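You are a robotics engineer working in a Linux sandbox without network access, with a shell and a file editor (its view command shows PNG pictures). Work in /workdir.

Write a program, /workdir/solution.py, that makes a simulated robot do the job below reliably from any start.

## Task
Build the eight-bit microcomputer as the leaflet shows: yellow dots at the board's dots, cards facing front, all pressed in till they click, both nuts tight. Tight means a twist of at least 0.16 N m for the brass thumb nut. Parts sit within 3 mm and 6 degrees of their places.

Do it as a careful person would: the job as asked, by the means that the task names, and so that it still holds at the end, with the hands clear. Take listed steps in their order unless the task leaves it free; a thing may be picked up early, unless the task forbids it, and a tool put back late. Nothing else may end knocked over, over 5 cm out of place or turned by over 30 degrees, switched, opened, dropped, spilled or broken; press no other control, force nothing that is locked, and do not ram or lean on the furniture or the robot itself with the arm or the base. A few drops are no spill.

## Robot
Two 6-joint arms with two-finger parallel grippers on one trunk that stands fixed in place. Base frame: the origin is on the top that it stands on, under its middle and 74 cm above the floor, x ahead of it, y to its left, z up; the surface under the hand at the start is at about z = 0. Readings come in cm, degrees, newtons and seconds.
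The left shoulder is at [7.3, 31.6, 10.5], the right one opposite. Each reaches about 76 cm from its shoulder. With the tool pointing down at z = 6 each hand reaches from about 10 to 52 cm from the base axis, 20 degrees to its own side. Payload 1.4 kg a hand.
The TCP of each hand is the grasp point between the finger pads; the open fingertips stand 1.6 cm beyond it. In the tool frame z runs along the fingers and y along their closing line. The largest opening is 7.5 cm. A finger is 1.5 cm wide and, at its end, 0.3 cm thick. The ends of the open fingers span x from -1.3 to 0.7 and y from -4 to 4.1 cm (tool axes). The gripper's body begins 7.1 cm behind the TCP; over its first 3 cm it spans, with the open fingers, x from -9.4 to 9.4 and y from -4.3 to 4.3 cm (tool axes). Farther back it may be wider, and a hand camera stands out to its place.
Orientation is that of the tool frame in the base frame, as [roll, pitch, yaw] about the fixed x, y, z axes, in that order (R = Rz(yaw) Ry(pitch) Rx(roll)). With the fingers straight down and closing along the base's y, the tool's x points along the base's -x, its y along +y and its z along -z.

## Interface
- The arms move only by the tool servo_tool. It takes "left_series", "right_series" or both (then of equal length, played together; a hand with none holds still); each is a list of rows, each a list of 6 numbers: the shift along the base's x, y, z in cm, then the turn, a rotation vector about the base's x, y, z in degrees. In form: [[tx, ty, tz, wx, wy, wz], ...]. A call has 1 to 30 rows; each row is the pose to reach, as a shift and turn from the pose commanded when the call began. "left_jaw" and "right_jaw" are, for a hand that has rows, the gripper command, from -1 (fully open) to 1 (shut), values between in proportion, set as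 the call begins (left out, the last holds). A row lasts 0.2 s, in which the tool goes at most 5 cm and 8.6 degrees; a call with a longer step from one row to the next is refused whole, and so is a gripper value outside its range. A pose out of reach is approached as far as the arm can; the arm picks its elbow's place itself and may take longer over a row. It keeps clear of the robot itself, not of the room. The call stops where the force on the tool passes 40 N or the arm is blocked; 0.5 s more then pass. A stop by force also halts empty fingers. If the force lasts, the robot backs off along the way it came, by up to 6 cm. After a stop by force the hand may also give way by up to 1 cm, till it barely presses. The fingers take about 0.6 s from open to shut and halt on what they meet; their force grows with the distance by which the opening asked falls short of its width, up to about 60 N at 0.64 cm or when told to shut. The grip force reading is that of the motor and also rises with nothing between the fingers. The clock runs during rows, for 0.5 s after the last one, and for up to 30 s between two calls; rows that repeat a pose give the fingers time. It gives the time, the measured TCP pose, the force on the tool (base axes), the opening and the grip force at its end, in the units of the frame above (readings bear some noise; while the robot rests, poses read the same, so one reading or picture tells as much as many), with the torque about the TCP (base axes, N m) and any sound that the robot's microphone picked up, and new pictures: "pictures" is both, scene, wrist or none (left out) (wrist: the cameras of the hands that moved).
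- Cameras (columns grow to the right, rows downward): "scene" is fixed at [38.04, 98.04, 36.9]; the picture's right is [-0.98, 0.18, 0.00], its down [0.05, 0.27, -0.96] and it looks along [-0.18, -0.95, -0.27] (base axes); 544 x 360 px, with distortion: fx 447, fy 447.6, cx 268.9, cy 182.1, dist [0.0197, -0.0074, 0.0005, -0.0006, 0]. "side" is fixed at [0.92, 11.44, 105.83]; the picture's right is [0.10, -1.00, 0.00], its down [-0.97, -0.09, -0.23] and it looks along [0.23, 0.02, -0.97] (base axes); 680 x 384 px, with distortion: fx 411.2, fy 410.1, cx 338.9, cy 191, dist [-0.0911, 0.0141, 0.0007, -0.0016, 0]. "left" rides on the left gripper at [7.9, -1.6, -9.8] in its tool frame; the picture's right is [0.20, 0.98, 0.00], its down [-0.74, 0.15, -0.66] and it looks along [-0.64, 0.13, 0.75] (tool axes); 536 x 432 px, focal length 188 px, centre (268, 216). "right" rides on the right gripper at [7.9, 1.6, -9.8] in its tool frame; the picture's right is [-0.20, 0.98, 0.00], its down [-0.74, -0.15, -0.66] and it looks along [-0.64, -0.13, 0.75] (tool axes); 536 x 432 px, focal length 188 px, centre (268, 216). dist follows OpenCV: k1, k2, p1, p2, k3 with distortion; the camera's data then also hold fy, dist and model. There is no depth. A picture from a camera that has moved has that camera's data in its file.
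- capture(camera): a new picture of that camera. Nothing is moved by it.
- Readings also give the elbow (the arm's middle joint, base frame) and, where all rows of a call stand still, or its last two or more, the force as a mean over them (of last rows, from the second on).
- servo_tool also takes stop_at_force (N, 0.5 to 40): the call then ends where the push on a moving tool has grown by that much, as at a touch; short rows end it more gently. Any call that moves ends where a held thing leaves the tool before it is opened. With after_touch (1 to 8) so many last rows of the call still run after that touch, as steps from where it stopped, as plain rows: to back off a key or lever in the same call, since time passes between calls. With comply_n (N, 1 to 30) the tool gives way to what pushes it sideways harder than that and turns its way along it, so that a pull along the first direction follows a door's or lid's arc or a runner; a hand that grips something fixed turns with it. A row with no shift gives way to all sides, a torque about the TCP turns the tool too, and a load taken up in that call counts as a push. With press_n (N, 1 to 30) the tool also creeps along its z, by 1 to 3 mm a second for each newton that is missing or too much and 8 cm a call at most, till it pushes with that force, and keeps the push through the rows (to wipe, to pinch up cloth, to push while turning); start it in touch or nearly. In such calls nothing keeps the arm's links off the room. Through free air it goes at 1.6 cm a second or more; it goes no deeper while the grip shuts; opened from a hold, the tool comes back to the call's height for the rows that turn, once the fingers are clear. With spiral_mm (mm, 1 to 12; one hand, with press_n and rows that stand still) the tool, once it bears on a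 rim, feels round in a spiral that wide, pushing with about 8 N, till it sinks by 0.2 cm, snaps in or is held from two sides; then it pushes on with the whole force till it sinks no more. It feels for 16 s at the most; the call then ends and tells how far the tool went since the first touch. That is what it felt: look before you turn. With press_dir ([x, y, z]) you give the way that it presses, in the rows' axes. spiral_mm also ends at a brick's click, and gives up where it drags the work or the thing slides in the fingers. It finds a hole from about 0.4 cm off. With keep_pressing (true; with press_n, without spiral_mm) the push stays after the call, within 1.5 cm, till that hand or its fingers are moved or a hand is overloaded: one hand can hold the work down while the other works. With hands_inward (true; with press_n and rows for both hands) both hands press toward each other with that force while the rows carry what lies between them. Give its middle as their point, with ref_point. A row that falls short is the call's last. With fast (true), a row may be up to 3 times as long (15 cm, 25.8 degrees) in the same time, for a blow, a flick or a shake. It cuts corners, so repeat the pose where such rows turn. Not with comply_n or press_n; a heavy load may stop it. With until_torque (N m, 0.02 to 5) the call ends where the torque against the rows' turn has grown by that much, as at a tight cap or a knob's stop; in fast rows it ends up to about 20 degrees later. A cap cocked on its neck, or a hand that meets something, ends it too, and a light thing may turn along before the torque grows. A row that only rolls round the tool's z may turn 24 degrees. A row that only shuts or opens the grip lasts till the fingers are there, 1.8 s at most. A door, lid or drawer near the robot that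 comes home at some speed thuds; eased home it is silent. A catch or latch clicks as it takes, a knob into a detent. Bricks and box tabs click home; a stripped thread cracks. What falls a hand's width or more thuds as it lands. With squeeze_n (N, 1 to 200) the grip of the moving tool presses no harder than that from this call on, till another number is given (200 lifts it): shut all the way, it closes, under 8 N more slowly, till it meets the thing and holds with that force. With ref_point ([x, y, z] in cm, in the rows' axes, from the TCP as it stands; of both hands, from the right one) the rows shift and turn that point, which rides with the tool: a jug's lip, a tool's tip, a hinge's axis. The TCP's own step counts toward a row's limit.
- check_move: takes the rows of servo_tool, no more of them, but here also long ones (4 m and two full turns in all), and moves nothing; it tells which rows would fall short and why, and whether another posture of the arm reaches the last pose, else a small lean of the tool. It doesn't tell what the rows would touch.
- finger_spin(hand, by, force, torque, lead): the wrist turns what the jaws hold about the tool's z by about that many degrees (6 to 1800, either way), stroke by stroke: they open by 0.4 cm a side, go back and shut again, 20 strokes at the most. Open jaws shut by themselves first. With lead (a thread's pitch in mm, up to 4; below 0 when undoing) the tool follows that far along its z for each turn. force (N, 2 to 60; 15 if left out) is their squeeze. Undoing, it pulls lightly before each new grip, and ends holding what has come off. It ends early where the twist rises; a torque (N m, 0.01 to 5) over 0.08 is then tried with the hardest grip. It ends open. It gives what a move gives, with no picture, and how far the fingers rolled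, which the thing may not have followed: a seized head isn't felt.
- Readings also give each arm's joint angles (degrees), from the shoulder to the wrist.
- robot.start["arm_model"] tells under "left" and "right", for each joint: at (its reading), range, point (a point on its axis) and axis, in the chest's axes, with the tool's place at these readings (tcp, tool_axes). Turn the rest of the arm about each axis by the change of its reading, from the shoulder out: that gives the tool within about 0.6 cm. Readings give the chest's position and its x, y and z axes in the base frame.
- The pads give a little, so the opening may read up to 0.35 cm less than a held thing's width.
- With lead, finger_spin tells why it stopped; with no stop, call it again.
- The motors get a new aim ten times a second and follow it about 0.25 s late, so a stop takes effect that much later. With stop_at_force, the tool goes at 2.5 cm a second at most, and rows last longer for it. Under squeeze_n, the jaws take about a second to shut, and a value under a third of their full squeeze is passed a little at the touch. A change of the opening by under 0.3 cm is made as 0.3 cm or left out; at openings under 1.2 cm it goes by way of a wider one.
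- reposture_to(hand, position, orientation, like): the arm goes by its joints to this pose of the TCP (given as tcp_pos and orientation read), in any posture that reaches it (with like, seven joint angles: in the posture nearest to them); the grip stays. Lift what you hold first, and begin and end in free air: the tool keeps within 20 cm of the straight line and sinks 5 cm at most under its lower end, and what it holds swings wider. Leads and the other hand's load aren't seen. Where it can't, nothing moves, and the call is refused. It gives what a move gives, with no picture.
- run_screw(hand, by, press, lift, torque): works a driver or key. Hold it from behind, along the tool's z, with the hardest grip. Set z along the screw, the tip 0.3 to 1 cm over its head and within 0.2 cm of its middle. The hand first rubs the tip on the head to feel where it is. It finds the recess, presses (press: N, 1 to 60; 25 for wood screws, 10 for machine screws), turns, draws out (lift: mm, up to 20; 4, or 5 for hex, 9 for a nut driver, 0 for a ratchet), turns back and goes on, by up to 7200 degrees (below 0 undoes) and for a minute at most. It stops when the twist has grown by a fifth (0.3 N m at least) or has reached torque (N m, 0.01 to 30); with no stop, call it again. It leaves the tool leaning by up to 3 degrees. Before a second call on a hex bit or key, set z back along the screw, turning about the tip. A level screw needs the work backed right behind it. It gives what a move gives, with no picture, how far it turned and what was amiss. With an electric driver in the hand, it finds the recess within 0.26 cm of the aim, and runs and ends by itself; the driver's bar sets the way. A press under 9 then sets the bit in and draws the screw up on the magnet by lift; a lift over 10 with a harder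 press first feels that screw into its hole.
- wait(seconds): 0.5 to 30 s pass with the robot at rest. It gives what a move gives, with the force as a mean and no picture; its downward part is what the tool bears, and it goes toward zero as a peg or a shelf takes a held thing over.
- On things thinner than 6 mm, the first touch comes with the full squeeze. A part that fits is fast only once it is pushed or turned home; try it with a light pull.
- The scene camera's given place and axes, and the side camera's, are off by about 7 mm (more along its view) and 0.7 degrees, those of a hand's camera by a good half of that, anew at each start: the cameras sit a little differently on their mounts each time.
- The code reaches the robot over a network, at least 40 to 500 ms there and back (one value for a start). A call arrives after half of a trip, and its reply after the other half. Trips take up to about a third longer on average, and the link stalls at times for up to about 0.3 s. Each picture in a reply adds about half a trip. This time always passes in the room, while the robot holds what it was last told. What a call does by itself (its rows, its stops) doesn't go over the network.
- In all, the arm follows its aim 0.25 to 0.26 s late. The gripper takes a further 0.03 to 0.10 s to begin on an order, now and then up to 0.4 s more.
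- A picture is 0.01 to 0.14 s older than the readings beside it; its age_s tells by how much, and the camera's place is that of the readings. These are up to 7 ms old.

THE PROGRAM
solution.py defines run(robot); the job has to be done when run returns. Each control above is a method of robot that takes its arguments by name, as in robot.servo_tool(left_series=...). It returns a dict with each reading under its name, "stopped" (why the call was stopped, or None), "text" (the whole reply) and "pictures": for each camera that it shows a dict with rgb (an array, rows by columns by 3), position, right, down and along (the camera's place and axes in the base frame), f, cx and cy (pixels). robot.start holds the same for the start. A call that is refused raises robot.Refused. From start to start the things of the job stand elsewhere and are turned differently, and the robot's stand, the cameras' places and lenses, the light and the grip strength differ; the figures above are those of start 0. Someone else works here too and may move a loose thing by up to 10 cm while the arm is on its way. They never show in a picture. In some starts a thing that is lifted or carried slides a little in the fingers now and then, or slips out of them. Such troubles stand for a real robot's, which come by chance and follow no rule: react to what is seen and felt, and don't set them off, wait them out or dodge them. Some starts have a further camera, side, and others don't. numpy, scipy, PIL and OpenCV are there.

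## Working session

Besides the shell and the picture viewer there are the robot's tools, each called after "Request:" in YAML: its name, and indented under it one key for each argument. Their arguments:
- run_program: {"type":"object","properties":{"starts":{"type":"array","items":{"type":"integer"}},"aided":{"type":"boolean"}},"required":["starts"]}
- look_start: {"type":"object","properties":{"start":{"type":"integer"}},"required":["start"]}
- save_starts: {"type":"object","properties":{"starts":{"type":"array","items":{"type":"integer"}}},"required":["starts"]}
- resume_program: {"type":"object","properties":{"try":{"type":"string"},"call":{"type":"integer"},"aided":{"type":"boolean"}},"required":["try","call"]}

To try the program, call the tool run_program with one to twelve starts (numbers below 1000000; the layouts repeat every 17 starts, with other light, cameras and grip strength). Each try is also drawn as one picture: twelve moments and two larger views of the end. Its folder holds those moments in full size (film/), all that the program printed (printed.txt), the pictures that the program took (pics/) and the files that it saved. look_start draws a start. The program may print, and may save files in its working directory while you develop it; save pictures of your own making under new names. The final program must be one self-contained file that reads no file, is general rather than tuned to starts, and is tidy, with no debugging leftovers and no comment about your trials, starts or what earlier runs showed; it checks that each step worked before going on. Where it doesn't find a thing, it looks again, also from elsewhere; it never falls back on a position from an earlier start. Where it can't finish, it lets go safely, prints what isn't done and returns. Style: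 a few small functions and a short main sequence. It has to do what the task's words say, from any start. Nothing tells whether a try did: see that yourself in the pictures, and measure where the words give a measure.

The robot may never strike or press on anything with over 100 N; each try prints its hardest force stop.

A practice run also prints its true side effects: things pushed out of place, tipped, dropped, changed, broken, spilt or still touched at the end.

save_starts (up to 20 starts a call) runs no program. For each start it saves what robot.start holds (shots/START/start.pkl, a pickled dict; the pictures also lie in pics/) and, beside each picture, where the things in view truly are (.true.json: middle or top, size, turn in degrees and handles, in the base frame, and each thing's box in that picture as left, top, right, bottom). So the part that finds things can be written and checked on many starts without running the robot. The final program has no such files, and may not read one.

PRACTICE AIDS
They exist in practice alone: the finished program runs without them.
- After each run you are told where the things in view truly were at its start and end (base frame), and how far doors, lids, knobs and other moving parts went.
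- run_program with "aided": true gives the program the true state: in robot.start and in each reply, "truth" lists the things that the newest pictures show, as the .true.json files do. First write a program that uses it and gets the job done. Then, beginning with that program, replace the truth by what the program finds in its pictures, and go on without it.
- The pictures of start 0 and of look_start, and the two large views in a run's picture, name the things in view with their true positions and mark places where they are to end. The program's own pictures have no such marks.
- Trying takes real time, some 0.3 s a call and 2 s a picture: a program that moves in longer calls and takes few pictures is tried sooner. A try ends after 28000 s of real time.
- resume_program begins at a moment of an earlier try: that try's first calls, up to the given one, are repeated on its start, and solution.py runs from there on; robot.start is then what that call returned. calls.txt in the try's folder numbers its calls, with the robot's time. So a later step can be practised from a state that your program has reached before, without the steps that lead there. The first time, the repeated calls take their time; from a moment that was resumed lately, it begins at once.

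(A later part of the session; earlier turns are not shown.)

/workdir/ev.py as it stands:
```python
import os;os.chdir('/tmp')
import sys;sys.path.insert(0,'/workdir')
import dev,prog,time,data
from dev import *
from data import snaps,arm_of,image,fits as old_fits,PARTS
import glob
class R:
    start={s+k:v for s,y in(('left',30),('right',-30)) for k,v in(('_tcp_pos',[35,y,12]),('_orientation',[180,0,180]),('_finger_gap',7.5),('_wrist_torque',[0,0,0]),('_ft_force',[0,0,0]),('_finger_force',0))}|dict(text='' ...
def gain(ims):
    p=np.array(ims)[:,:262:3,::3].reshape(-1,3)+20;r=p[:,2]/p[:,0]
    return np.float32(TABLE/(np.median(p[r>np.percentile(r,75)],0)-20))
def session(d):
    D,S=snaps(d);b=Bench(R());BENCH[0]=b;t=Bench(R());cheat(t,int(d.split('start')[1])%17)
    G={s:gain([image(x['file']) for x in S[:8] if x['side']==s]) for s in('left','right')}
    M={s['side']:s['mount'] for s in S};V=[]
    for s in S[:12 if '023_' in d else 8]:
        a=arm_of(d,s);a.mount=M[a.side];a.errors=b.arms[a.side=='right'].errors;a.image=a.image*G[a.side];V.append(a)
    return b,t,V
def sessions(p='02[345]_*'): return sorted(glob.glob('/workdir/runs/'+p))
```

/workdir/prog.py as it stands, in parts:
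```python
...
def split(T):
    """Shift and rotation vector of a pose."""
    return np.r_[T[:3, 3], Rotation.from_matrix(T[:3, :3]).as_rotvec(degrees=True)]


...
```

```bash
cd /workdir && cat dev.py; cat show.py; cat plantest.py; ls runs | tail -30
```

```text
import sys,pickle,time,os,traceback,zlib
sys.path.insert(0,'/workdir')
import prog
from prog import *
np.set_printoptions(precision=2,suppress=True,linewidth=200)
LOG=open('log.txt','w');ROBOT=[None];N=[0];LAST={};T0=time.time()
def now(): return getattr(ROBOT[0],'_n',1)-1+N[0]
def say(*a): print('[%s]'%now(),*[str(x).replace('np.float64','') for x in a],file=LOG,flush=True)
def wrap(cls,name):
    def deco(f):
        old=getattr(cls,name)
        setattr(cls,name,lambda *a,**k:f(old,*a,**k));return f
    return deco
@wrap(Arm,'note')
def _(old,s,o):
    old(s,o);ROBOT[0]=s.robot;s.F=np.array(o[s.side+'_ft_force']);s.M=np.array(o[s.side+'_wrist_torque']);s.t=o['time'];s.ff=o[s.side+'_finger_force']
    extra=[l for l in o['text'].split('\n') if not any(l.startswith(x) for x in('time','left_','right_','chest','left joints','right joints','truth','stops so','stopped'))]
    if (extra or o['stopped']) and o is not s.robot.start: say('  !!',o['stopped'],extra)
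Arm.__getstate__=lambda s:{k:v for k,v in s.__dict__.items() if k not in('robot','image')}
Arm.__copy__=lambda s:(lambda c:(c.__dict__.update(s.__dict__),c)[1])(Arm.__new__(Arm))
@wrap(Arm,'snap')
def _(old,s):
    robot=s.robot;got=[]
    class Spy:
        def capture(_,**k): got.append(robot.capture(**k));return got[0]
    s.robot=Spy();old(s);s.robot=robot;s.n=now();s.truth=got[0].get('truth')
    LAST.setdefault('snaps',[]).append(dict(n=s.n,side=s.side,read=s.read,gap=s.gap,mount=s.mount,gain=s.gain,errors=s.errors.copy(),truth=s.truth,held=s.held and (s.held.name,s.held.local)))
def draw(image,hidden,model,T,z=2,crop=(0,0,536,262)):
    im=cv2.resize(np.ascontiguousarray(image.astype(np.uint8)[...,::-1]),None,fx=z,fy=z,interpolation=cv2.INTER_CUBIC)
    pts,out,step=model.edges(T,hidden)
    if len(pts):
        uv,n,w=nearest_edges(image,T,pts,out,step,1);r=((uv-pixels(apply(T,pts)))*n).sum(1);w=w/(1+(r/.45)**2)**2
        for p,k in zip((pixels(apply(T,pts))+.5)*z-.5,w): cv2.circle(im,tuple(int(round(a*16)) for a in p),10,(255,255,0) if k>.3 else (0,0,255),-1,cv2.LINE_AA,4)
    return im[crop[1]*z:crop[3]*z,crop[0]*z:crop[2]*z][::-1,::-1]
@wrap(prog,'track')
def _(old,image,hidden,model,start,*a):
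    T,q=old(image,hidden,model,start,*a);LAST['track']=(image,hidden,model,T);LAST['q']=q;return T,q
def dump(tag,z=2,crop=(0,0,536,262)):
    cv2.imwrite('%04d_%s.jpg'%(now(),tag.replace(' ','_')),draw(*LAST['track'],z=z,crop=crop),[1,88])
def _keep(arm,thing): LAST.setdefault('fits',[]).append(dict(n=arm.n,side=arm.side,name=thing.name,T=LAST['track'][3],q=LAST['q'],on={p.name:p.local for p in BENCH[0].parts if p.host is thing},host=getattr(thing.host,'name',None) or getattr(thing.host,'side',None)))
BENCH=[None]
@wrap(Arm,'settle')
def _(old,s,T,point,*a,**k):
    n=now();r=old(s,T,point,*a,**k);say('   settle',now()-n,apply(s.pose,point)-apply(T,point),split(inv(T)@s.pose)[3:],'bias',s.bias);return r
@wrap(Arm,'push')
def _(old,s,F,*a):
    P=s.pose;r=old(s,F,*a)
    if F: say('   push',F,s.F,apply(s.pose,FINGERTIP)-apply(P,FINGERTIP))
@wrap(Arm,'jaws')
def _(old,s,gap,*a):
    old(s,gap,*a)
    if gap==0: say('   grip',s.gap,s.ff)
@wrap(Arm,'follow')
def _(old,s,path,*a,**k):
    old(s,path,*a,**k)
    if k or (len(path)==1 and s.gap<2.5 and not s.held): say('   turn',s.twist,s.aim-s.read,s.gap)
@wrap(prog,'plan')
def _(old,b,part):
    t=time.time();r=old(b,part);g=r[1];say(' plan',part.name,r[0].side,'tilt %.0f'%np.degrees(np.arccos(-g[2,2])),r[0].solve(part.pose@g),None if r[2] is None else split(r[2]),'%.1fs'%(time.time()-t));return r
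@wrap(prog,'strokes')
def _(old,b,part):
    r=old(b,part);say(' strokes',r[0].side,len(r[1])*6,'tilt %.0f'%np.degrees(np.arccos(-r[1][0][2,2])));return r
for name in('insert','press_top','tighten','set_down','grip','gauge','swivel','recover','locate','withdraw'):
    wrap(prog,name)(lambda old,*a,name=name:(say(' '+name),old(*a))[1])
@wrap(prog,'fit')
def _(old,b,part):
    BENCH[0]=b;save(b);say('FIT',part.name,'real %.0f cpu %.0f'%(time.time()-T0,time.process_time()))
    try: return old(b,part)
    except Setback as e: say('SETBACK',e);raise
@wrap(prog,'recover')
def _(old,b,part):
    try: return old(b,part)
    except Setback as e: say('SETBACK in recover',e);raise
@wrap(prog,'best')
def _(old,fits):
    r=old(fits);LAST['best']=r;return r
def note_fit(arm,thing,kind):
    f=LAST['best']
    LAST.setdefault('fits',[]).append(dict(n=arm.n,side=arm.side,name=thing.name,kind=kind,T=inv(arm.camera)@thing.pose,q=f.quality,w=f.worth,on={p.name:p.local for p in BENCH[0].parts if p.host is thing},host=getattr(thing.host,'name',None) or getattr(thing.host,'side',None)))
@wrap(Bench,'see_stand')
def _(old,b,arm,stand,reach=0):
    BENCH[0]=b;P=stand.pose;r=old(b,arm,stand,reach);f=LAST['best'];note_fit(arm,stand,'stand')
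    say('    see',stand.name,'' if r else 'NOT','w %.2f q %.2f'%f[:2],reach or '',split(inv(P)@stand.pose));return r
@wrap(Bench,'see_part')
def _(old,b,arm,part,*a):
    P=part.pose;r=old(b,arm,part,*a);f=LAST['best'];note_fit(arm,part,'part')
    say('    see',part.name,'' if r else 'NOT','w %.2f q %.2f'%f[:2],split(inv(P)@part.pose)[[0,1,2,5]]);return r
@wrap(Bench,'see_held')
def _(old,b,arm):
    part=arm.held;P=part.pose;old(b,arm);f=LAST['best'];note_fit(arm,part,'held')
    tr=true_rel(getattr(arm,'truth',None),part);e=split(inv(b.board.pose@part.seat)@part.pose)
    say('    held','w %.2f q %.2f'%f[:2],'moved %.2f'%norm((part.pose-P)[:3,3]),'rel',e[[0,1,2,5]],'true',tr)
@wrap(prog,'land')
def _(old,b,arm,T,*a):
    r=old(b,arm,T,*a);say('  landed',(T-arm.held.seat)[:3,3],'miss',r);return r
@wrap(prog,'correct_height')
def _(old,arm,part,rise): say('  height %.2f'%rise);old(arm,part,rise)
@wrap(Arm,'hindrance')
def _(old,s,T):
    robot=s.robot;got=[]
    class Spy:
        def check_move(_,**k): got.append(robot.check_move(**k));return got[0]
    s.robot=Spy();r=old(s,T);s.robot=robot
    if r or 'short' in got[0]['text']: say('   hindrance',s.side,s.solve(T),r,got[0]['text'][:200])
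    return r
@wrap(prog,'by_seat')
def _(old,b,part):
    r=old(b,part);say('  by_seat',r,split(inv(b.board.pose@part.seat)@part.pose));return r
@wrap(prog,'line_up')
def _(old,b,view,guess):
    r=old(b,view,guess);say('  line_up %.2f/%.2f'%r[:2],split(inv(guess)@r.pose),[round(c.local[1,3]/4.2) for c in b.rack.cards]);return r
@wrap(Arm,'listen')
def _(old,s,o):
    old(s,o)
    if 'heard' in o['text'] and s.side+'_tcp_pos' not in o: say('  !! heard in capture',o['text'][-60:])
@wrap(Bench,'sight')
def _(old,b,arm,thing,places,slack,tries=1,*a,**k):
    r=old(b,arm,thing,places,slack,tries,*a,**k)
    if tries==5: say('  confirm',thing.name,['%.2f/%.2f'%f[:2] for f in r],split(max(r,key=lambda f:f.worth).pose) if r else '')
    return r
@wrap(Arm,'calibrate')
def _(old,s,views): old(s,views);say('mount',s.side,split(s.mount@inv(MOUNTS[s.side])),'gain',s.gain)
@wrap(prog,'facing')
def _(old,view,card):
    r=old(view,card)
    if r: say('    facing',card.name,'%.2f'%r)
    return r
@wrap(prog,'find_loose')
def _(old,b,parts,points):
    old(b,parts,points)
    for p in parts: say('  found',p.name,getattr(p.host,'name',None),split(p.local)[[0,1,2,5]])
@wrap(prog,'survey')
def _(old,b):
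    BENCH[0]=b;old(b);say('SURVEYED',[split(t.pose)[[0,1,5]] for t in b.stands+[b.parts[12]]],[round(c.local[1,3],1) for c in b.rack.cards])
def save(b,name='state'): open('%s_%d.pkl'%(name,now()),'wb').write(zlib.compress(pickle.dumps(b)))
def finish():
    pickle.dump({k:LAST.get(k) for k in('snaps','fits')},open('data.pkl','wb'));say('END real %.0f cpu %.0f'%(time.time()-T0,time.process_time()))
def load(f):
    b=pickle.loads(zlib.decompress(open('/workdir/runs/'+f,'rb').read()))
    for k,a in enumerate(b.arms): a.errors=b.state[10*k:10*k+10]
    return b
def resume(robot,f):
    b=load(f);N[0]=int(f[:-4].split('_')[-1])
    for a in b.arms: a.robot=robot;a.note(robot.start)
    return b
LAY=pickle.load(open('/workdir/layouts.pkl','rb'))
def layout(robot):
    B=[t for t in robot.start['truth'] if 'main' in t['name']][0]
    return min(range(17),key=lambda k:norm(np.array([t for t in LAY[k] if 'main' in t['name']][0]['centre'])-B['centre']))
def cheat(b,lay):
    L=LAY[lay]
    g=lambda n:[flat(*t['centre'][:2],t['yaw'],t['foot_top_z'][0]) for t in L if n in t['name']]
    b.board.put(g('main')[0]);b.tray.put(g('processor')[0]@flat(3.09,-4.77,0,-.4));b.rack.put(g('red c')[0]@flat(0,.12,0,-.8))
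    src=[g('processor')[0],*g('memory'),g('window')[0],g('timer')[0],g('clock')[0],g('relay')[0]]+[g(c[0].split()[0]+' c')[0]@pose([0,.12,0],[2.3,0,0]) for c in CARDS]+g('bar')+g('nut')
    for p,T in zip(b.parts,src): p.put(T,dict(chip=b.tray,nut=b.tray,card=b.rack,bar=None)[p.kind])
def true_rel(truth,part):
    B=[t for t in truth or [] if 'main' in t['name']]
    if not B: return None
    S=flat(*B[0]['centre'][:2],B[0]['yaw'])@part.seat
    w=part.name.split();key=w[0]+' c' if part.kind=='card' else w[-2] if w[-1]=='chip' else w[-1]
    C=[t for t in truth if key in t['name']]
    if not C: return None
    c=min(C,key=lambda t:norm(t['centre'][:2]-S[:2,3]))
    return np.r_[apply(inv(S),[*c['centre'][:2],c['foot_top_z'][0]]),(c['yaw']-B[0]['yaw']+180)%360-180,c['tilt']]
# show.py RUN n1 n2 ... : pictures with the fits logged at these calls
from data import *
from dev import draw
import sys
d=glob.glob('/workdir/runs/'+sys.argv[1])[0]
D,S=snaps(d);S={s['n']:s for s in S};last={s['side']:s for s in S.values()}
b=Bench.__new__(Bench);b.board,b.tray,b.parts=make_board(),make_tray(),make_parts();b.rack=Rack([p for p in b.parts if p.kind=='card']);b.stands=[b.board,b.tray,b.rack]
TH={t.name:t for t in b.stands+b.parts}
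args=sys.argv[2:];z=1.5;crop=(0,0,536,262);raw=False;cols=2
ims=[]
for a in args:
    if a.startswith('z='): z=float(a[2:]);continue
    if a.startswith('cols='): cols=int(a[5:]);continue
    if a.startswith('crop='): crop=tuple(int(x) for x in a[5:].split(','));continue
    if a=='raw': raw=not raw;continue
    n=int(a);s=S[n];im=(image(s['file'])*last[s['side']]['gain']).clip(0,255)
    arm=arm_of(d,dict(s,mount=last[s['side']]['mount']));hid=arm.hidden()
    out=cv2.resize(np.ascontiguousarray(im.astype(np.uint8)[...,::-1]),None,fx=z,fy=z,interpolation=cv2.INTER_CUBIC)
    for f in D['fits']:
        if f['n']!=n or raw: continue
        t=TH[f['name']];own=list(t.solids)
        for k,L in f['on'].items(): own+=moved(TH[k].solids,L)
        m=Model(own,t.step);T=f['T'];pts,o,step=m.edges(T,hid)
        if not len(pts): continue
        uv,nn,w=nearest_edges(im,T,pts,o,step,1);r=((uv-pixels(apply(T,pts)))*nn).sum(1);w=w/(1+(r/.45)**2)**2
        for p,k in zip((pixels(apply(T,pts))+.5)*z-.5,w): cv2.circle(out,tuple(int(round(a*16)) for a in p),10,((255,255,0) if f['kind']=='stand' else (0,255,0)) if k>.3 else (0,0,255),-1,cv2.LINE_AA,4)
    out=np.ascontiguousarray(out[int(crop[1]*z):int(crop[3]*z),int(crop[0]*z):int(crop[2]*z)][::-1,::-1])
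    cv2.putText(out,str(n),(3,14),0,.5,(0,255,255),1);ims.append(out)
H=max(i.shape[0] for i in ims);W=max(i.shape[1] for i in ims)
ims=[cv2.copyMakeBorder(i,0,H-i.shape[0],0,W-i.shape[1],cv2.BORDER_CONSTANT) for i in ims]
while len(ims)%cols: ims.append(np.zeros_like(ims[0]))
cv2.imwrite('/tmp/m.png',np.vstack([np.hstack(ims[i:i+cols]) for i in range(0,len(ims),cols)]))
from ev import *
Arm.can_reach=lambda s,q:(ASK.append(1),np.min(norm(apply(s.tool_at(q),HAND)[:,:2]-SHOULDERS[s.side][:2],axis=1))>6.5)[1]
Bench.make_way=lambda *a:None
for lay in map(int,sys.argv[1:]):
    b=Bench(R());cheat(b,lay);b.rack.home=b.rack.pose;out=[];t0=time.time();ASK=[]
    for p in b.parts:
        s=''
        try:
            for _ in range(3):
                a,g,spot=prog.plan(b,p);s+='%s%.0f'%(a.side[0],np.degrees(np.arccos(-g[2,2])))
                if spot is None: break
                if p.kind=='card': s+='[%.0f]'%(yaw_of(spot)-yaw_of(p.pose));b.rack.put(spot@inv(p.local))
                else: p.put(spot)
                s+='>'
        except Setback: s+='FAIL'
        p.put(b.board.pose@p.seat,b.board)
        if p.kind=='nut':
            try: a,t=prog.strokes(b,p);s+='(%s%.0f:%d)'%(a.side[0],np.degrees(np.arccos(-t[0][2,2])),6*len(t))
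            except Setback: s+='(FAIL)'
        out.append(s)
    print(lay,' '.join(out[:7]),'|',' '.join(out[7:12]),'|',' '.join(out[12:]),'%.0fs'%(time.time()-t0),len(ASK),flush=True)
024_start38
024_start39
025_start51
025_start52
025_start53
025_start54
026_start0
027_start56
027_start58
028_start68
028_start70
028_start71
028_start73
028_start74
028_start75
028_start80
028_start82
028_start84
029_start100
029_start86
029_start88
029_start89
029_start91
029_start92
029_start93
029_start94
029_start95
029_start96
029_start97
029_start98
```

```bash
cd /workdir && for s in 89 93 94 95 98; do echo == $s; grep -E "SETBACK|END" runs/029_start$s/log.txt; done; grep -n "SETBACK" runs/029_start89/log.txt
```

```text
== 89
[181] SETBACK the processor does not enter
[471] SETBACK the window chip did not click
[1442] END real 2813 cpu 160
== 93
[765] SETBACK the back nut is not where it should be
[1260] END real 2373 cpu 141
== 94
[1371] END real 2590 cpu 140
== 95
[601] SETBACK no arm can bring the yellow card to its place
[1516] END real 2850 cpu 150
== 98
[658] SETBACK the bar is not where it should be
[1370] END real 2481 cpu 138
150:[181] SETBACK the processor does not enter
370:[471] SETBACK the window chip did not click
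```

```bash
cd /workdir && sed -n 50,215p runs/029_start89/log.txt | cut -c1-170
```

```text
[67]    settle 2 [-0.12  0.03 -0.27] [-0.3   0.19  0.2 ] bias [-0.32 -0.04 -0.03  0.33 -0.15 -0.27]
[68]   height 0.05
[71]    settle 3 [-0.02  0.03 -0.12] [-0.15  0.18  0.01] bias [-0.2  -0.25  0.27  0.18 -0.12 -0.25]
[72]     see processor  w 0.27 q 0.34 [ 0.01 -0.03 -0.   -0.31]
[74]    grip 5.12 26.6
[75]  insert
[77]     see board  w 0.26 q 0.49 3 [ 1.32  0.22  0.28 -0.14 -0.05 -2.04]
[77]     held w 0.24 q 0.27 moved 0.01 rel [-1.36  0.2   2.73  1.92] true [-1.47  0.32  2.63  2.    1.  ]
[77]  gauge
[80]     see board  w 0.28 q 0.50  [ 0.01 -0.    0.01 -0.04  0.02 -0.06]
[80]     held w 0.27 q 0.33 moved 0.01 rel [ 0.54  0.29  1.96 -0.14] true [0.45 0.39 1.93 0.   1.  ]
[81]    settle 1 [-0.02  0.03 -0.13] [-0.12  0.14 -0.07] bias [-0.2  -0.25  0.27  0.18 -0.12 -0.25]
[82]     see board  w 0.27 q 0.49  [-0.06 -0.01 -0.05 -0.01  0.24  0.04]
[82]     held w 0.32 q 0.42 moved 0.01 rel [ 0.53 -0.01  0.9  -0.02] true [0.41 0.09 0.83 0.   0.  ]
[84]    push 7 [-2.1  1.6 11.5] [-0.06 -0.04 -0.05]
[85]     see board  w 0.27 q 0.47  [ 0.05 -0.05 -0.06 -0.06  0.08 -0.  ]
[85]     held w 0.32 q 0.43 moved 0.01 rel [ 0.5  -0.01  0.39 -0.23] true [0.41 0.09 0.33 0.   0.  ]
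[85]   landed [0.5  0.   0.36] miss [-0.   -0.01  0.03]
[85]   height -0.03
[89]     see board  w 0.28 q 0.48  [-0.04  0.1   0.11  0.1  -0.12  0.07]
[89]     held w 0.28 q 0.34 moved 0.01 rel [ 0.03  0.13  1.45 -0.17] true [-0.07  0.25  1.43  0.    0.  ]
[91]    settle 2 [-0.02 -0.04 -0.06] [0.08 0.07 0.32] bias [-0.17 -0.21  0.09  0.16 -0.06 -0.02]
[92]     see board  w 0.27 q 0.49  [ 0.05  0.   -0.    0.1  -0.03 -0.12]
[92]     held w 0.33 q 0.45 moved 0.01 rel [-0.02  0.    0.59 -0.31] true [-0.1   0.05  0.53  0.    0.  ]
[94]    push 7 [-1.5  0.9 10.9] [-0.09 -0.02 -0.04]
[95]     see board  w 0.28 q 0.50  [-0.02 -0.08 -0.11 -0.17  0.16  0.05]
[95]     held w 0.30 q 0.40 moved 0.02 rel [-0.04 -0.03  0.27 -0.34] true [-0.1   0.05  0.23  0.    0.  ]
[95]   landed [0.   0.   0.36] miss [-0.04 -0.03 -0.09]
[99]     see board  w 0.28 q 0.50  [ 0.04  0.03  0.11  0.13 -0.13 -0.12]
[99]     held w 0.29 q 0.34 moved 0.02 rel [0.07 0.12 1.3  0.28] true [-0.07  0.25  1.23  1.    0.  ]
[100]    settle 1 [ 0.03  0.01 -0.04] [0.16 0.13 0.29] bias [-0.17 -0.21  0.09  0.16 -0.06 -0.02]
[101]     see board  w 0.27 q 0.49  [-0.05  0.02 -0.06 -0.03 -0.    0.14]
[101]     held w 0.34 q 0.45 moved 0.00 rel [ 0.06 -0.01  0.69 -0.48] true [-0.1   0.05  0.63  0.    0.  ]
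[103]    push 7 [-3.1  1.1 10. ] [-0.05 -0.03 -0.06]
[104]     see board  w 0.27 q 0.49  [ 0.01 -0.04 -0.05 -0.07  0.14 -0.13]
[104]     held w 0.33 q 0.42 moved 0.02 rel [ 0.   -0.03  0.27 -0.52] true [-0.1   0.05  0.23  0.    0.  ]
[104]   landed [0.   0.   0.36] miss [ 0.   -0.03 -0.09]
[108]     see board  w 0.28 q 0.50  [-0.01  0.03  0.07  0.05 -0.08  0.13]
[108]     held w 0.28 q 0.32 moved 0.02 rel [0.08 0.23 1.35 0.21] true [-0.06  0.35  1.33  1.    0.  ]
[112]    settle 4 [-0.    0.04  0.02] [-0.36  0.21 -0.1 ] bias [-0.16 -0.38  0.03  0.26 -0.12 -0.23]
[113]     see board  w 0.27 q 0.49  [-0.05  0.   -0.01 -0.04  0.03 -0.03]
[113]     held w 0.30 q 0.35 moved 0.01 rel [0.   0.12 0.7  0.24] true [-0.07  0.25  0.63  1.    0.  ]
[115]    push 7 [-1.8  2.4 10. ] [-0.07 -0.06 -0.03]
[116]     see board  w 0.26 q 0.48  [ 0.07 -0.05 -0.06 -0.06  0.04 -0.06]
[116]     held w 0.33 q 0.41 moved 0.02 rel [0.03 0.21 0.38 0.13] true [-0.07  0.25  0.33  1.    0.  ]
[116]   landed [-0.    0.13  0.36] miss [0.03 0.08 0.02]
[120]     see board  w 0.29 q 0.50  [ 0.11 -0.03  0.11  0.13 -0.26 -0.28]
[120]     held w 0.30 q 0.35 moved 0.02 rel [ 0.02 -0.04  1.37  0.07] true [-0.1   0.05  1.33  1.    0.  ]
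[121]    settle 1 [-0.01  0.02 -0.  ] [-0.    0.11  0.11] bias [-0.16 -0.38  0.03  0.26 -0.12 -0.23]
[122]     see board  w 0.27 q 0.49  [-0.19  0.03 -0.03 -0.13  0.3   0.37]
[122]     held w 0.32 q 0.41 moved 0.01 rel [ 0.2  -0.2   0.73 -0.5 ] true [ 0.08 -0.17  0.73  0.    0.  ]
[124]    settle 2 [ 0.01 -0.02 -0.05] [ 0.06 -0.    0.32] bias [-0.28 -0.52  0.22 -0.11 -0.21 -0.14]
[125]     see board  w 0.28 q 0.50  [-0.01 -0.03  0.01 -0.14 -0.12 -0.13]
[125]     held w 0.31 q 0.38 moved 0.00 rel [ 0.02 -0.08  0.6  -0.21] true [-0.11 -0.05  0.53  0.    0.  ]
[127]    push 7 [-1.8  0.5 10.6] [-0.05 -0.04 -0.05]
[128]     see board  w 0.28 q 0.48  [ 0.1   0.07 -0.1   0.17  0.06  0.03]
[128]     held w 0.30 q 0.36 moved 0.02 rel [-0.01 -0.06  0.28 -0.24] true [-0.1   0.05  0.23  0.    0.  ]
[128]   landed [ 0.   -0.13  0.36] miss [-0.02  0.07 -0.08]
[132]     see board  w 0.28 q 0.50  [-0.02  0.01  0.09 -0.06 -0.16  0.09]
[132]     held w 0.29 q 0.34 moved 0.02 rel [-0.05  0.13  1.2   0.04] true [-0.17  0.26  1.13  1.    0.  ]
[136]    settle 4 [-0.05  0.03 -0.05] [ 0.03 -0.04 -0.12] bias [-0.22 -0.56  0.44 -0.06 -0.15 -0.12]
[137]     see board  w 0.28 q 0.51  [-0.04  0.04 -0.03  0.12  0.04 -0.03]
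[137]     held w 0.32 q 0.42 moved 0.01 rel [-0.12 -0.07  0.64  0.12] true [-0.21 -0.04  0.63  1.    0.  ]
[139]    push 7 [-3.4  0.6 11.1] [-0.08 -0.05 -0.04]
[140]     see board  w 0.27 q 0.49  [ 0.06 -0.08 -0.05 -0.09  0.14 -0.01]
[140]     held w 0.30 q 0.37 moved 0.02 rel [-0.01  0.01  0.29  0.02] true [-0.1   0.05  0.23  1.    0.  ]
[140]   landed [-0.13 -0.    0.36] miss [ 0.12  0.01 -0.07]
[144]     see board  w 0.27 q 0.49  [ 0.06 -0.01  0.06 -0.03 -0.24 -0.2 ]
[144]     held w 0.31 q 0.37 moved 0.03 rel [0.26 0.17 1.16 0.24] true [0.13 0.23 1.13 1.   0.  ]
[150]    settle 6 [ 0.05 -0.04 -0.02] [ 0.19 -0.05  0.01] bias [-0.26 -0.53  0.3  -0.02 -0.11 -0.2 ]
[151]     see board  w 0.27 q 0.48  [-0.02  0.1  -0.    0.19  0.03  0.39]
[151]     held w 0.33 q 0.43 moved 0.01 rel [ 0.24 -0.08  0.63 -0.5 ] true [0.1  0.03 0.63 0.   0.  ]
[152]    settle 1 [ 0.01  0.02 -0.04] [-0.1  -0.03 -0.06] bias [-0.26 -0.53  0.3  -0.02 -0.11 -0.2 ]
[153]     see board  w 0.27 q 0.49  [-0.08 -0.03  0.02 -0.08  0.15 -0.14]
[153]     held w 0.33 q 0.42 moved 0.01 rel [0.17 0.05 0.62 0.23] true [0.02 0.14 0.63 1.   0.  ]
[155]    push 7 [-2.6  1.1 10.8] [-0.06 -0.04 -0.05]
[156]     see board  w 0.26 q 0.48  [ 0.03 -0.06 -0.08 -0.14  0.01 -0.04]
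[156]     held w 0.35 q 0.48 moved 0.02 rel [0.2  0.13 0.37 0.24] true [0.13 0.23 0.33 1.   0.  ]
[156]   landed [0.13 0.   0.36] miss [0.07 0.13 0.01]
[160]     see board  w 0.27 q 0.48  [ 0.02  0.05  0.05  0.03 -0.13  0.12]
[160]     held w 0.30 q 0.34 moved 0.02 rel [0.02 0.28 1.1  0.04] true [-0.06  0.35  1.03  1.    1.  ]
[161]    settle 1 [-0.04 -0.02 -0.  ] [-0.05  0.07 -0.04] bias [-0.26 -0.53  0.3  -0.02 -0.11 -0.2 ]
[162]     see board  w 0.27 q 0.49  [-0.04  0.03  0.01  0.16  0.1  -0.09]
[162]     held w 0.29 q 0.34 moved 0.01 rel [0.04 0.21 0.63 0.18] true [-0.07  0.25  0.63  1.    0.  ]
[164]    push 7 [-2.8  0.8 10. ] [-0.09 -0.07 -0.01]
[165]     see board  w 0.26 q 0.48  [ 0.05 -0.07 -0.03 -0.19  0.07 -0.  ]
[165]     held w 0.34 q 0.46 moved 0.01 rel [0.06 0.29 0.37 0.03] true [-0.06  0.35  0.33  1.    0.  ]
[165]   landed [-0.    0.26  0.36] miss [0.07 0.03 0.01]
[169]     see board  w 0.28 q 0.50  [ 0.05 -0.03  0.08  0.29 -0.12 -0.26]
[169]     held w 0.28 q 0.30 moved 0.01 rel [ 0.24 -0.06  1.48  0.24] true [0.1  0.03 1.43 1.   0.  ]
[171]    settle 2 [-0.02 -0.02 -0.02] [-0.21  0.14 -0.42] bias [-0.42 -0.32  0.19  0.25 -0.29 -0.57]
[172]     see board  w 0.29 q 0.50  [-0.04  0.04 -0.02 -0.16 -0.18  0.19]
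[172]     held w 0.32 q 0.44 moved 0.02 rel [ 0.08 -0.33  0.65  0.29] true [-0.03 -0.26  0.63  1.    0.  ]
[175]    settle 3 [0.02 0.01 0.01] [-0.18  0.07 -0.01] bias [-0.2  -0.35  0.11  0.19 -0.07 -0.11]
[176]     see board  w 0.28 q 0.49  [-0.06 -0.03 -0.02 -0.03  0.24  0.27]
[176]     held w 0.32 q 0.43 moved 0.01 rel [ 0.07 -0.25  0.72 -0.25] true [-0.02 -0.16  0.73  1.    0.  ]
[178]    push 7 [-3.1  0.9 10.2] [-0.07 -0.04 -0.06]
[179]     see board  w 0.27 q 0.48  [ 0.01  0.03 -0.07 -0.03  0.03 -0.26]
[179]     held w 0.31 q 0.39 moved 0.01 rel [ 0.05 -0.24  0.37 -0.26] true [-0.02 -0.16  0.33  1.    0.  ]
[179]   landed [ 0.   -0.26  0.36] miss [0.04 0.02 0.01]
[181] SETBACK the processor does not enter
[181]  recover
[186]   confirm board ['0.36/0.53', '0.36/0.53', '0.36/0.53', '0.36/0.53', '0.36/0.53'] [ 30.26  17.27   0.32  -0.12   1.41 -83.76]
[186]     see board  w 0.41 q 0.53 1 [ 0.03  0.03 -0.03  0.06 -0.07 -0.04]
[186]  set_down
[188]     see tray  w 0.28 q 0.24 3 [-0.22  0.27 -0.06  0.13 -0.42 -0.57]
[190]    settle 2 [-0.04  0.05 -0.35] [-0.21  0.18  0.11] bias [-0.08 -0.44  1.12 -0.49  0.02 -0.02]
[194] FIT processor real 558 cpu 65
[196]  plan processor left tilt 15 [-52.05  52.66  49.77  70.31  78.33 -54.55] None 1.6s
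[199]     see tray  w 0.29 q 0.23 3 [ 0.21 -0.14  0.1   0.5   0.34  0.83]
[199]     see processor  w 0.38 q 0.35 [ 0.09 -0.27 -0.01  0.28]
[199]  grip
[201]     see tray  w 0.28 q 0.25  [-0.05 -0.1  -0.04 -0.5   0.01 -0.34]
[201]     see processor  w 0.36 q 0.35 [-0.01  0.02 -0.    0.23]
[202]    settle 1 [-0.04  0.06 -0.37] [-0.24  0.17  0.07] bias [-0.08 -0.44  1.12 -0.49  0.02 -0.02]
[203]   height 0.03
[206]    settle 3 [-0.02 -0.03 -0.05] [-0.15 -0.03  0.07] bias [-0.14 -0.19  0.05  0.26  0.02 -0.13]
[207]     see processor  w 0.28 q 0.37 [ 0.09  0.06 -0.    0.04]
[209]    grip 5.12 25.9
[210]  insert
[212]     see board  w 0.31 q 0.51 3 [ 0.38  0.18 -0.08  0.25 -0.51 -0.03]
[212]     held w 0.24 q 0.22 moved 0.11 rel [-0.26 -0.02  3.09 -0.24] true [-0.38  0.19  2.93  0.    1.  ]
[212]  gauge
[215]     see board  w 0.28 q 0.51  [ 0.11 -0.06 -0.02 -0.02 -0.   -0.26]
[215]     held w 0.25 q 0.26 moved 0.03 rel [0.58 0.31 1.93 0.32] true [0.46 0.49 1.73 1.   1.  ]
[216]    settle 1 [-0.01  0.02 -0.04] [0.02 0.09 0.02] bias [-0.14 -0.19  0.05  0.26  0.02 -0.13]
[217]     see board  w 0.28 q 0.50  [-0.14  0.09 -0.04 -0.02  0.2   0.27]
[217]     held w 0.24 q 0.23 moved 0.01 rel [ 0.65 -0.13  0.99 -0.32] true [0.51 0.08 0.83 0.   0.  ]
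[219]    push 7 [-1.9  0.7  9.1] [-0.06 -0.02 -0.04]
[220]     see board  w 0.27 q 0.47  [ 0.04 -0.01 -0.06 -0.13  0.03 -0.06]
[220]     held w 0.30 q 0.39 moved 0.01 rel [ 0.62 -0.09  0.44 -0.39] true [0.51 0.08 0.33 0.   0.  ]
[220]   landed [0.5  0.   0.36] miss [ 0.12 -0.09  0.08]
[220]   height -0.08
[224]     see board  w 0.29 q 0.50  [-0.04  0.02  0.11  0.17 -0.07  0.11]
[224]     held w 0.30 q 0.36 moved 0.01 rel [-0.04  0.33  1.45 -0.21] true [-0.16  0.36  1.43  0.    1.  ]
[232]    settle 8 [0.06 0.01 0.11] [-0.03 -0.09 -0.06] bias [-0.23 -0.51  0.24  0.11 -0.17 -0.04]
[233]     see board  w 0.28 q 0.50  [-0.02  0.   -0.04 -0.09  0.04 -0.09]
[233]     held w 0.32 q 0.42 moved 0.02 rel [-0.13  0.17  0.82  0.13] true [-0.27  0.27  0.83  0.    0.  ]
[235]    push 7 [-2.9  1.3 10.9] [-0.11 -0.04 -0.02]
[236]     see board  w 0.27 q 0.50  [ 0.09 -0.05 -0.05 -0.06 -0.   -0.09]
[236]     held w 0.35 q 0.49 moved 0.01 rel [-0.17  0.15  0.37  0.01] true [-0.27  0.27  0.33  0.    0.  ]
[236]   landed [-0.13  0.13  0.36] miss [-0.04  0.02  0.01]
[240]     see board  w 0.28 q 0.51  [ 0.1  -0.02  0.05  0.21 -0.03 -0.13]
[240]     held w 0.33 q 0.42 moved 0.01 rel [0.12 0.01 1.19 0.28] true [0.02 0.14 1.13 1.   0.  ]
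[244]    settle 4 [-0.02  0.02  0.  ] [-0.12  0.08 -0.08] bias [-0.24 -0.34  0.15  0.15 -0.07 -0.11]
[245]     see board  w 0.29 q 0.49  [-0.13  0.12  0.02  0.1  -0.08  0.24]
[245]     held w 0.32 q 0.43 moved 0.01 rel [ 0.26 -0.28  0.62 -0.18] true [ 0.18 -0.18  0.63  0.    0.  ]
[252]    settle 7 [ 0.02 -0.05  0.06] [ 0.11 -0.13  0.02] bias [-0.27 -0.42  0.29  0.14 -0.17 -0.17]
[253]     see board  w 0.28 q 0.50  [-0.02 -0.03  0.02 -0.2   0.13  0.06]
[253]     held w 0.33 q 0.42 moved 0.02 rel [ 0.21 -0.12  0.74 -0.09] true [ 0.09 -0.07  0.73  0.    1.  ]
[255]    push 7 [-0.2  0.2 10.5] [-0.06 -0.05 -0.08]
[256]     see board  w 0.29 q 0.50  [ 0.06 -0.07 -0.13 -0.   -0.03 -0.13]
[256]     held w 0.31 q 0.44 moved 0.02 rel [-0.01  0.    0.15  0.09] true [-0.1   0.05  0.13  1.    1.  ]
[256]   landed [ 0.13 -0.13  0.36] miss [-0.14  0.13 -0.21]
[257]    push 10 [-2.2  1.2 13.4] [-0.06 -0.05 -0.04]
[258]    push 13 [-2.   1.9 16.7] [-0.02  0.01 -0.01]
[262]  press_top
[264]     see board  w 0.28 q 0.46  [ 0.09 -0.02  0.12  0.13 -0.19 -0.1 ]
[265]    settle 1 [ 0.02 -0.06  0.08] [-0.14  0.   -0.09] bias [-0.27 -0.42  0.29  0.14 -0.17 -0.17]
[266]     see board  w 0.26 q 0.44  [-0.15  0.06 -0.04 -0.19  0.27  0.25]
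[268]    settle 2 [-0.03 -0.08  0.1 ] [ 0.28  0.39 -0.09] bias [-0.15 -0.27  0.    0.23  0.22 -0.05]
[269]     see board  w 0.26 q 0.44  [-0.02 -0.04  0.02 -0.15  0.02  0.09]
[271]    push 10 [-1.7 -0.7 12.8] [-0.07 -0.05 -0.09]
[272]    push 13 [-2.8  1.3 16.2] [-0.02  0.01 -0.04]
[273]   !! None ['heard: snap']
[273]    push 16 [-2.1  1.7 19.4] [-0.03  0.   -0.15]
```

```bash
cd /workdir && cat > lan.py <<'E'
import re,glob,sys,collections,numpy as np
rows=collections.defaultdict(list)
for f in sorted(sum((glob.glob('runs/%s*/log.txt'%r) for r in sys.argv[1:]),[])):
    part=None;tr=None;g=False
    for l in open(f):
        if ' FIT ' in l: part=l.split('FIT ')[1].split(' real')[0]
        if ' held ' in l and 'true [' in l: tr=[float(x) for x in l.split('true [')[1].strip(' ]\n').split()]
        elif ' held ' in l: tr=None
        if ' gauge' in l: g=True
        if 'landed' in l:
            m=[float(x) for x in l.split('miss [')[1].strip(' ]\n').split()]
            if g: g=False;continue
            kind='card' if 'card' in part else 'nut' if 'nut' in part else 'bar' if part=='bar' else 'chip'
            if tr: rows[kind,round(tr[2],1)].append((m[2],part[:4]))
for k in sorted(rows):
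    v=sorted(rows[k]);print(k,len(v),' '.join('%.2f'%a+(b[0] if k[0]=='chip' else '') for a,b in v))
E
python3 lan.py 029 028
```

```text
('bar', 0.4) 1 -1.06
('bar', 0.5) 1 -1.03
('bar', 0.6) 1 -1.00
('bar', 0.7) 5 -1.10 -1.09 -1.08 -0.92 -0.89
('bar', 0.8) 1 -0.99
('bar', 0.9) 1 -0.71
('bar', 1.3) 1 -0.42
('bar', 1.8) 2 -0.02 0.01
('card', -1.0) 1 -0.73
('card', 0.3) 3 -0.41 -0.40 -0.38
('card', 0.4) 6 -0.39 -0.33 -0.30 -0.30 -0.30 -0.29
('card', 0.5) 37 -0.30 -0.27 -0.27 -0.27 -0.26 -0.26 -0.26 -0.25 -0.24 -0.23 -0.23 -0.23 -0.21 -0.20 -0.20 -0.20 -0.20 -0.19 -0.19 -0.19 -0.18 -0.18 -0.18 -0.18 -0.18 -0.18 -0.18 -0.17 -0.17 -0.17 -0.17 -0.17 -0.16 -0.16 -0.16 -0.16 -0.15
('card', 0.6) 12 -0.20 -0.20 -0.19 -0.19 -0.19 -0.17 -0.17 -0.17 -0.17 -0.15 -0.14 -0.12
('chip', 0.0) 21 -0.32w -0.30t -0.28f -0.28t -0.27w -0.27w -0.26t -0.26w -0.25f -0.25f -0.25t -0.25w -0.24c -0.24w -0.24w -0.23c -0.22p -0.21p -0.21s -0.19s -0.10t
('chip', 0.1) 82 -0.28r -0.26p -0.25f -0.25f -0.25r -0.25s -0.24c -0.24c -0.24c -0.24f -0.24f -0.24r -0.24r -0.24r -0.24s -0.24s -0.24s -0.24s -0.24t -0.23f -0.23f -0.23p -0.23r -0.23r -0.23r -0.23r -0.23s -0.23s -0.23t -0.23t -0.23t -0.23w -0.23w -0.22c -0.22c -0.22c -0.22c -0.22f -0.22f -0.22p -0.22p -0.22r -0.22r -0.22r -0.22r -0.22t -0.22w -0.21c -0.21c -0.21c -0.21c -0.21f -0.21p -0.21p -0.21p -0.21t -0.21w -0.21w -0.21w -0.20f -0.20p -0.20s -0.19c -0.19f -0.19s -0.19s -0.19t -0.19w -0.18p -0.17f -0.17p -0.17t -0.17w -0.17w -0.16p -0.15f -0.13f -0.11p -0.10p -0.09f -0.08p -0.07p
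('chip', 0.2) 27 -0.19p -0.14p -0.14s -0.12t -0.10s -0.09p -0.09p -0.09s -0.09s -0.09s -0.09t -0.08p -0.07p -0.06p -0.05p -0.05p -0.05s -0.04p -0.04p -0.04p -0.04p -0.04p -0.03p -0.02p -0.02p -0.02p -0.01p
('chip', 0.3) 31 -0.02c -0.02t -0.00f 0.00r 0.00r 0.01p 0.01p 0.01p 0.01p 0.01r 0.01r 0.01w 0.02p 0.02r 0.04p 0.04p 0.04p 0.04s 0.04s 0.04s 0.05p 0.05p 0.05p 0.07p 0.07p 0.07p 0.08p 0.08p 0.08p 0.08s 0.12p
('chip', 0.4) 5 0.06t 0.07t 0.10t 0.14t 0.14t
('chip', 0.5) 2 0.16t 0.18t
('nut', 0.5) 12 -0.42 -0.36 -0.35 -0.34 -0.34 -0.34 -0.33 -0.33 -0.32 -0.32 -0.32 -0.28
('nut', 0.8) 1 -0.02
```

```bash
cd /workdir && sed -n 335,400p runs/029_start89/log.txt | cut -c1-150; echo; grep -n -B12 -A12 "SETBACK" runs/029_start93/log.txt | cut -c1-170
```

```text
[431]  gauge
[434]     see board  w 0.38 q 0.45  [0.02 0.05 0.   0.24 0.06 0.12]
[434]     held w 0.33 q 0.33 moved 0.00 rel [0.51 0.2  1.82 0.03] true [0.53 0.16 1.83 2.   2.  ]
[435]    settle 1 [ 0.04  0.02 -0.11] [-0.28  0.18  0.15] bias [-0.12 -0.11 -0.09  0.39 -0.05 -0.07]
[436]     see board  w 0.36 q 0.44  [-0.02 -0.01 -0.06 -0.08  0.04 -0.03]
[436]     held w 0.38 q 0.46 moved 0.01 rel [ 0.51  0.05  0.92 -0.15] true [0.51 0.06 0.93 2.   3.  ]
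[438]    push 7 [-1.4  0.5 10.7] [-0.02 -0.02 -0.03]
[439]     see board  w 0.34 q 0.44  [ 0.04  0.01 -0.06  0.01  0.09 -0.1 ]
[439]     held w 0.44 q 0.58 moved 0.00 rel [ 0.49  0.04  0.34 -0.27] true [0.51 0.06 0.33 2.   3.  ]
[439]   landed [0.5  0.   0.36] miss [-0.01  0.04 -0.02]
[439]   height 0.02
[443]     see board  w 0.36 q 0.45  [-0.05 -0.03  0.1  -0.04 -0.15  0.13]
[443]     held w 0.36 q 0.43 moved 0.01 rel [ 0.26  0.27  1.52 -0.22] true [0.24 0.29 1.53 2.   2.  ]
[445]    settle 2 [-0.    0.04  0.02] [-0.04  0.16 -0.29] bias [-0.08 -0.46  0.2   0.28  0.08 -0.33]
[446]     see board  w 0.33 q 0.43  [-0.02  0.02  0.02  0.03  0.04 -0.01]
[446]     held w 0.36 q 0.40 moved 0.02 rel [-0.02 -0.04  0.67  0.27] true [-0.01 -0.08  0.63  3.    2.  ]
[448]    push 7 [-0.9  0.8 11. ] [-0.03 -0.04 -0.03]
[449]     see board  w 0.32 q 0.42  [ 0.06  0.   -0.07  0.08  0.17 -0.15]
[449]     held w 0.35 q 0.38 moved 0.02 rel [-0.03 -0.01  0.17  0.25] true [-0.09  0.03  0.13  2.    2.  ]
[449]   landed [0.   0.   0.36] miss [-0.03 -0.01 -0.19]
[450]    push 10 [-0.8  0.7 14.7] [ 0.    0.01 -0.06]
[451]    push 13 [-2.3  1.2 17.6] [-0.01 -0.01 -0.02]
[455]  press_top
[457]     see board  w 0.36 q 0.45  [ 0.07 -0.08  0.08 -0.1  -0.16 -0.11]
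[458]    settle 1 [-0.06 -0.01  0.01] [-0.12  0.   -0.1 ] bias [-0.08 -0.46  0.2   0.28  0.08 -0.33]
[459]     see board  w 0.34 q 0.47  [-0.12  0.06 -0.05 -0.11  0.1   0.26]
[460]    settle 1 [ 0.01  0.04 -0.01] [-0.02  0.2  -0.2 ] bias [-0.08 -0.46  0.2   0.28  0.08 -0.33]
[461]     see board  w 0.35 q 0.47  [-0.02  0.02  0.    0.02  0.02  0.04]
[463]    push 10 [-1.1  0.5 12.9] [-0.01 -0.04 -0.06]
[464]    push 13 [-1.2  0.5 17.7] [-0.02 -0.03 -0.02]
[465]    push 16 [-1.4  0.  20.5] [ 0.   -0.   -0.02]
[466]    push 19 [ 0.   0.2 22.6] [ 0.    0.01 -0.01]
[467]    push 22 [-0.6  1.  26.1] [-0.03  0.04 -0.19]
[468]    push 25 [-1.7  0.1 28. ] [-0.16  0.12 -0.22]
[469]    push 28 [-1.9  1.7 31.4] [-0.05  0.   -0.04]
[471] SETBACK the window chip did not click
[471]  recover
[476]  locate
[478]     see board  w 0.42 q 0.53 3 [ 0.04 -0.18  0.1  -0.01  0.11 -0.29]
[480]     see board  w 0.34 q 0.47 3 [ 0.04 -0.05  0.08  0.26 -0.04  0.04]
[480]   found window chip board [ 3.01 -1.72  1.57  1.  ]
[480] FIT window chip real 962 cpu 90
[482]  plan window chip left tilt 10 [-25.38  20.51 103.12  66.77  95.38 -35.43] None 2.3s
[485]     see board  w 0.33 q 0.48 3 [-0.12  0.08 -0.29 -0.25 -0.26  0.16]
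[485]     see window chip  w 0.44 q 0.46 [ 0.01 -0.1   0.04 -0.16]
[485]  grip
[487]     see board  w 0.32 q 0.49  [ 0.03  0.01 -0.02  0.04  0.03 -0.08]
[487]     see window chip  w 0.42 q 0.39 [-0.01  0.03 -0.04 -0.14]
[489]    settle 2 [-0.03  0.01  0.01] [-0.    0.11  0.22] bias [-0.03 -0.26  0.22  0.23  0.22 -0.03]
[490]     see board  w 0.32 q 0.52  [-0.    0.08 -0.04  0.1   0.02  0.02]
[490]     see window chip  w 0.45 q 0.43 [0.01 0.01 0.01 0.02]
[492]    grip 3.63 31.0
[493]  insert
[495]     see board  w 0.37 q 0.50 3 [ 0.09 -0.05  0.08  0.07 -0.05 -0.46]
[495]     held w 0.33 q 0.34 moved 0.04 rel [0.09 0.29 2.99 0.22] true [0.03 0.22 3.03 2.   2.  ]
[495]  gauge
[498]     see board  w 0.35 q 0.52  [ 0.04 -0.04 -0.05  0.07 -0.04  0.07]
[498]     held w 0.32 q 0.36 moved 0.01 rel [ 0.42  0.05  1.66 -0.32] true [0.41 0.07 1.73 1.   3.  ]
[499]    settle 1 [ 0.08 -0.01  0.01] [ 0.08 -0.02 -0.1 ] bias [-0.03 -0.26  0.22  0.23  0.22 -0.03]
[500]     see board  w 0.35 q 0.53  [-0.11  0.1   0.02 -0.1   0.1   0.29]
[500]     held w 0.35 q 0.44 moved 0.01 rel [ 0.61 -0.03  0.96 -0.19] true [ 0.6  -0.05  1.03  2.    2.  ]
[502]    push 7 [-2.4  2.3  9.6] [ 0.05 -0.03 -0.07]
[503]     see board  w 0.35 q 0.53  [ 0.08  0.15 -0.14  0.33 -0.02 -0.04]
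[503]     held w 0.36 q 0.41 moved 0.01 rel [ 0.56 -0.08  0.22 -0.12] true [ 0.59 -0.15  0.33  2.    2.  ]
[503]   landed [0.5  0.   0.36] miss [ 0.06 -0.08 -0.14]
[503]   height 0.14

593-[746]    settle 2 [ 0.04 -0.01  0.09] [ 0.   -0.04 -0.08] bias [-0.22 -0.89  0.19  0.42 -0.19 -0.56]
594-[747]     see board  w 0.25 q 0.38  [-0.04 -0.   -0.08 -0.12  0.05 -0.01]
595-[747]     held w 0.25 q 0.38 moved 0.09 rel [ 0.05 -0.08  2.27  0.08] true [0.1 0.  2.3 0.  0. ]
596-[749]    push 2 [-0.1 -0.4  1. ] [-0.08 -0.06 -0.27]
597-[750]     see board  w 0.25 q 0.36  [ 0.11 -0.01  0.01  0.08 -0.07 -0.08]
598-[750]     held w 0.22 q 0.36 moved 0.01 rel [-0.05 -0.09  0.71  0.06] true [ 0.  -0.1  0.7  0.   1. ]
599-[750]   landed [0.  0.  1.8] miss [-0.05 -0.09 -1.09]
600-[752]    push 2 [-0.9  1.2  7.1] [-0.02 -0.05 -0.03]
601-[755] FIT back nut real 1276 cpu 113
602-[761]  plan back nut right tilt 5 [ 28.6   28.17  90.45  54.55  86.62 -60.06] [41. -6.  0.  0.  0.  0.] 4.7s
603-[765]     see tray  w 0.45 q 0.50 3 [-0.16 -0.49 -0.02  0.57  0.24  0.47]
604-[765]     see back nut NOT w 0.00 q 0.00 [ 0.  0. -0. -0.]
605:[765] SETBACK the back nut is not where it should be
606-[765]  recover
607-[770]  locate
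608-[770]   by_seat False [ 33.17   4.62  -8.64  -0.42  -1.39 179.3 ]
609-[773]     see tray  w 0.32 q 0.48 3 [-0.15 -0.04  0.06  0.25  1.05 -0.94]
610-[775]     see tray  w 0.48 q 0.54 3 [-0.07  0.25 -0.01 -0.1  -1.    0.44]
611-[775]   found back nut tray [ 0.86 -4.83  0.4  -0.  ]
612-[775] FIT back nut real 1296 cpu 115
613-[781]  plan back nut right tilt 5 [ 27.96  15.89 108.25  52.74  86.06 -90.82] [35. -6.  0.  0.  0.  0.] 4.3s
614-[786]     see tray  w 0.50 q 0.41 3 [ 0.31 -0.14 -0.04 -0.24 -0.49  0.5 ]
615-[786]     see back nut  w 0.29 q 0.35 [-0.03  0.02  0.   -0.  ]
616-[786]  grip
617-[788]     see tray  w 0.47 q 0.39  [-0.    0.07 -0.    0.09 -0.03 -0.14]
```

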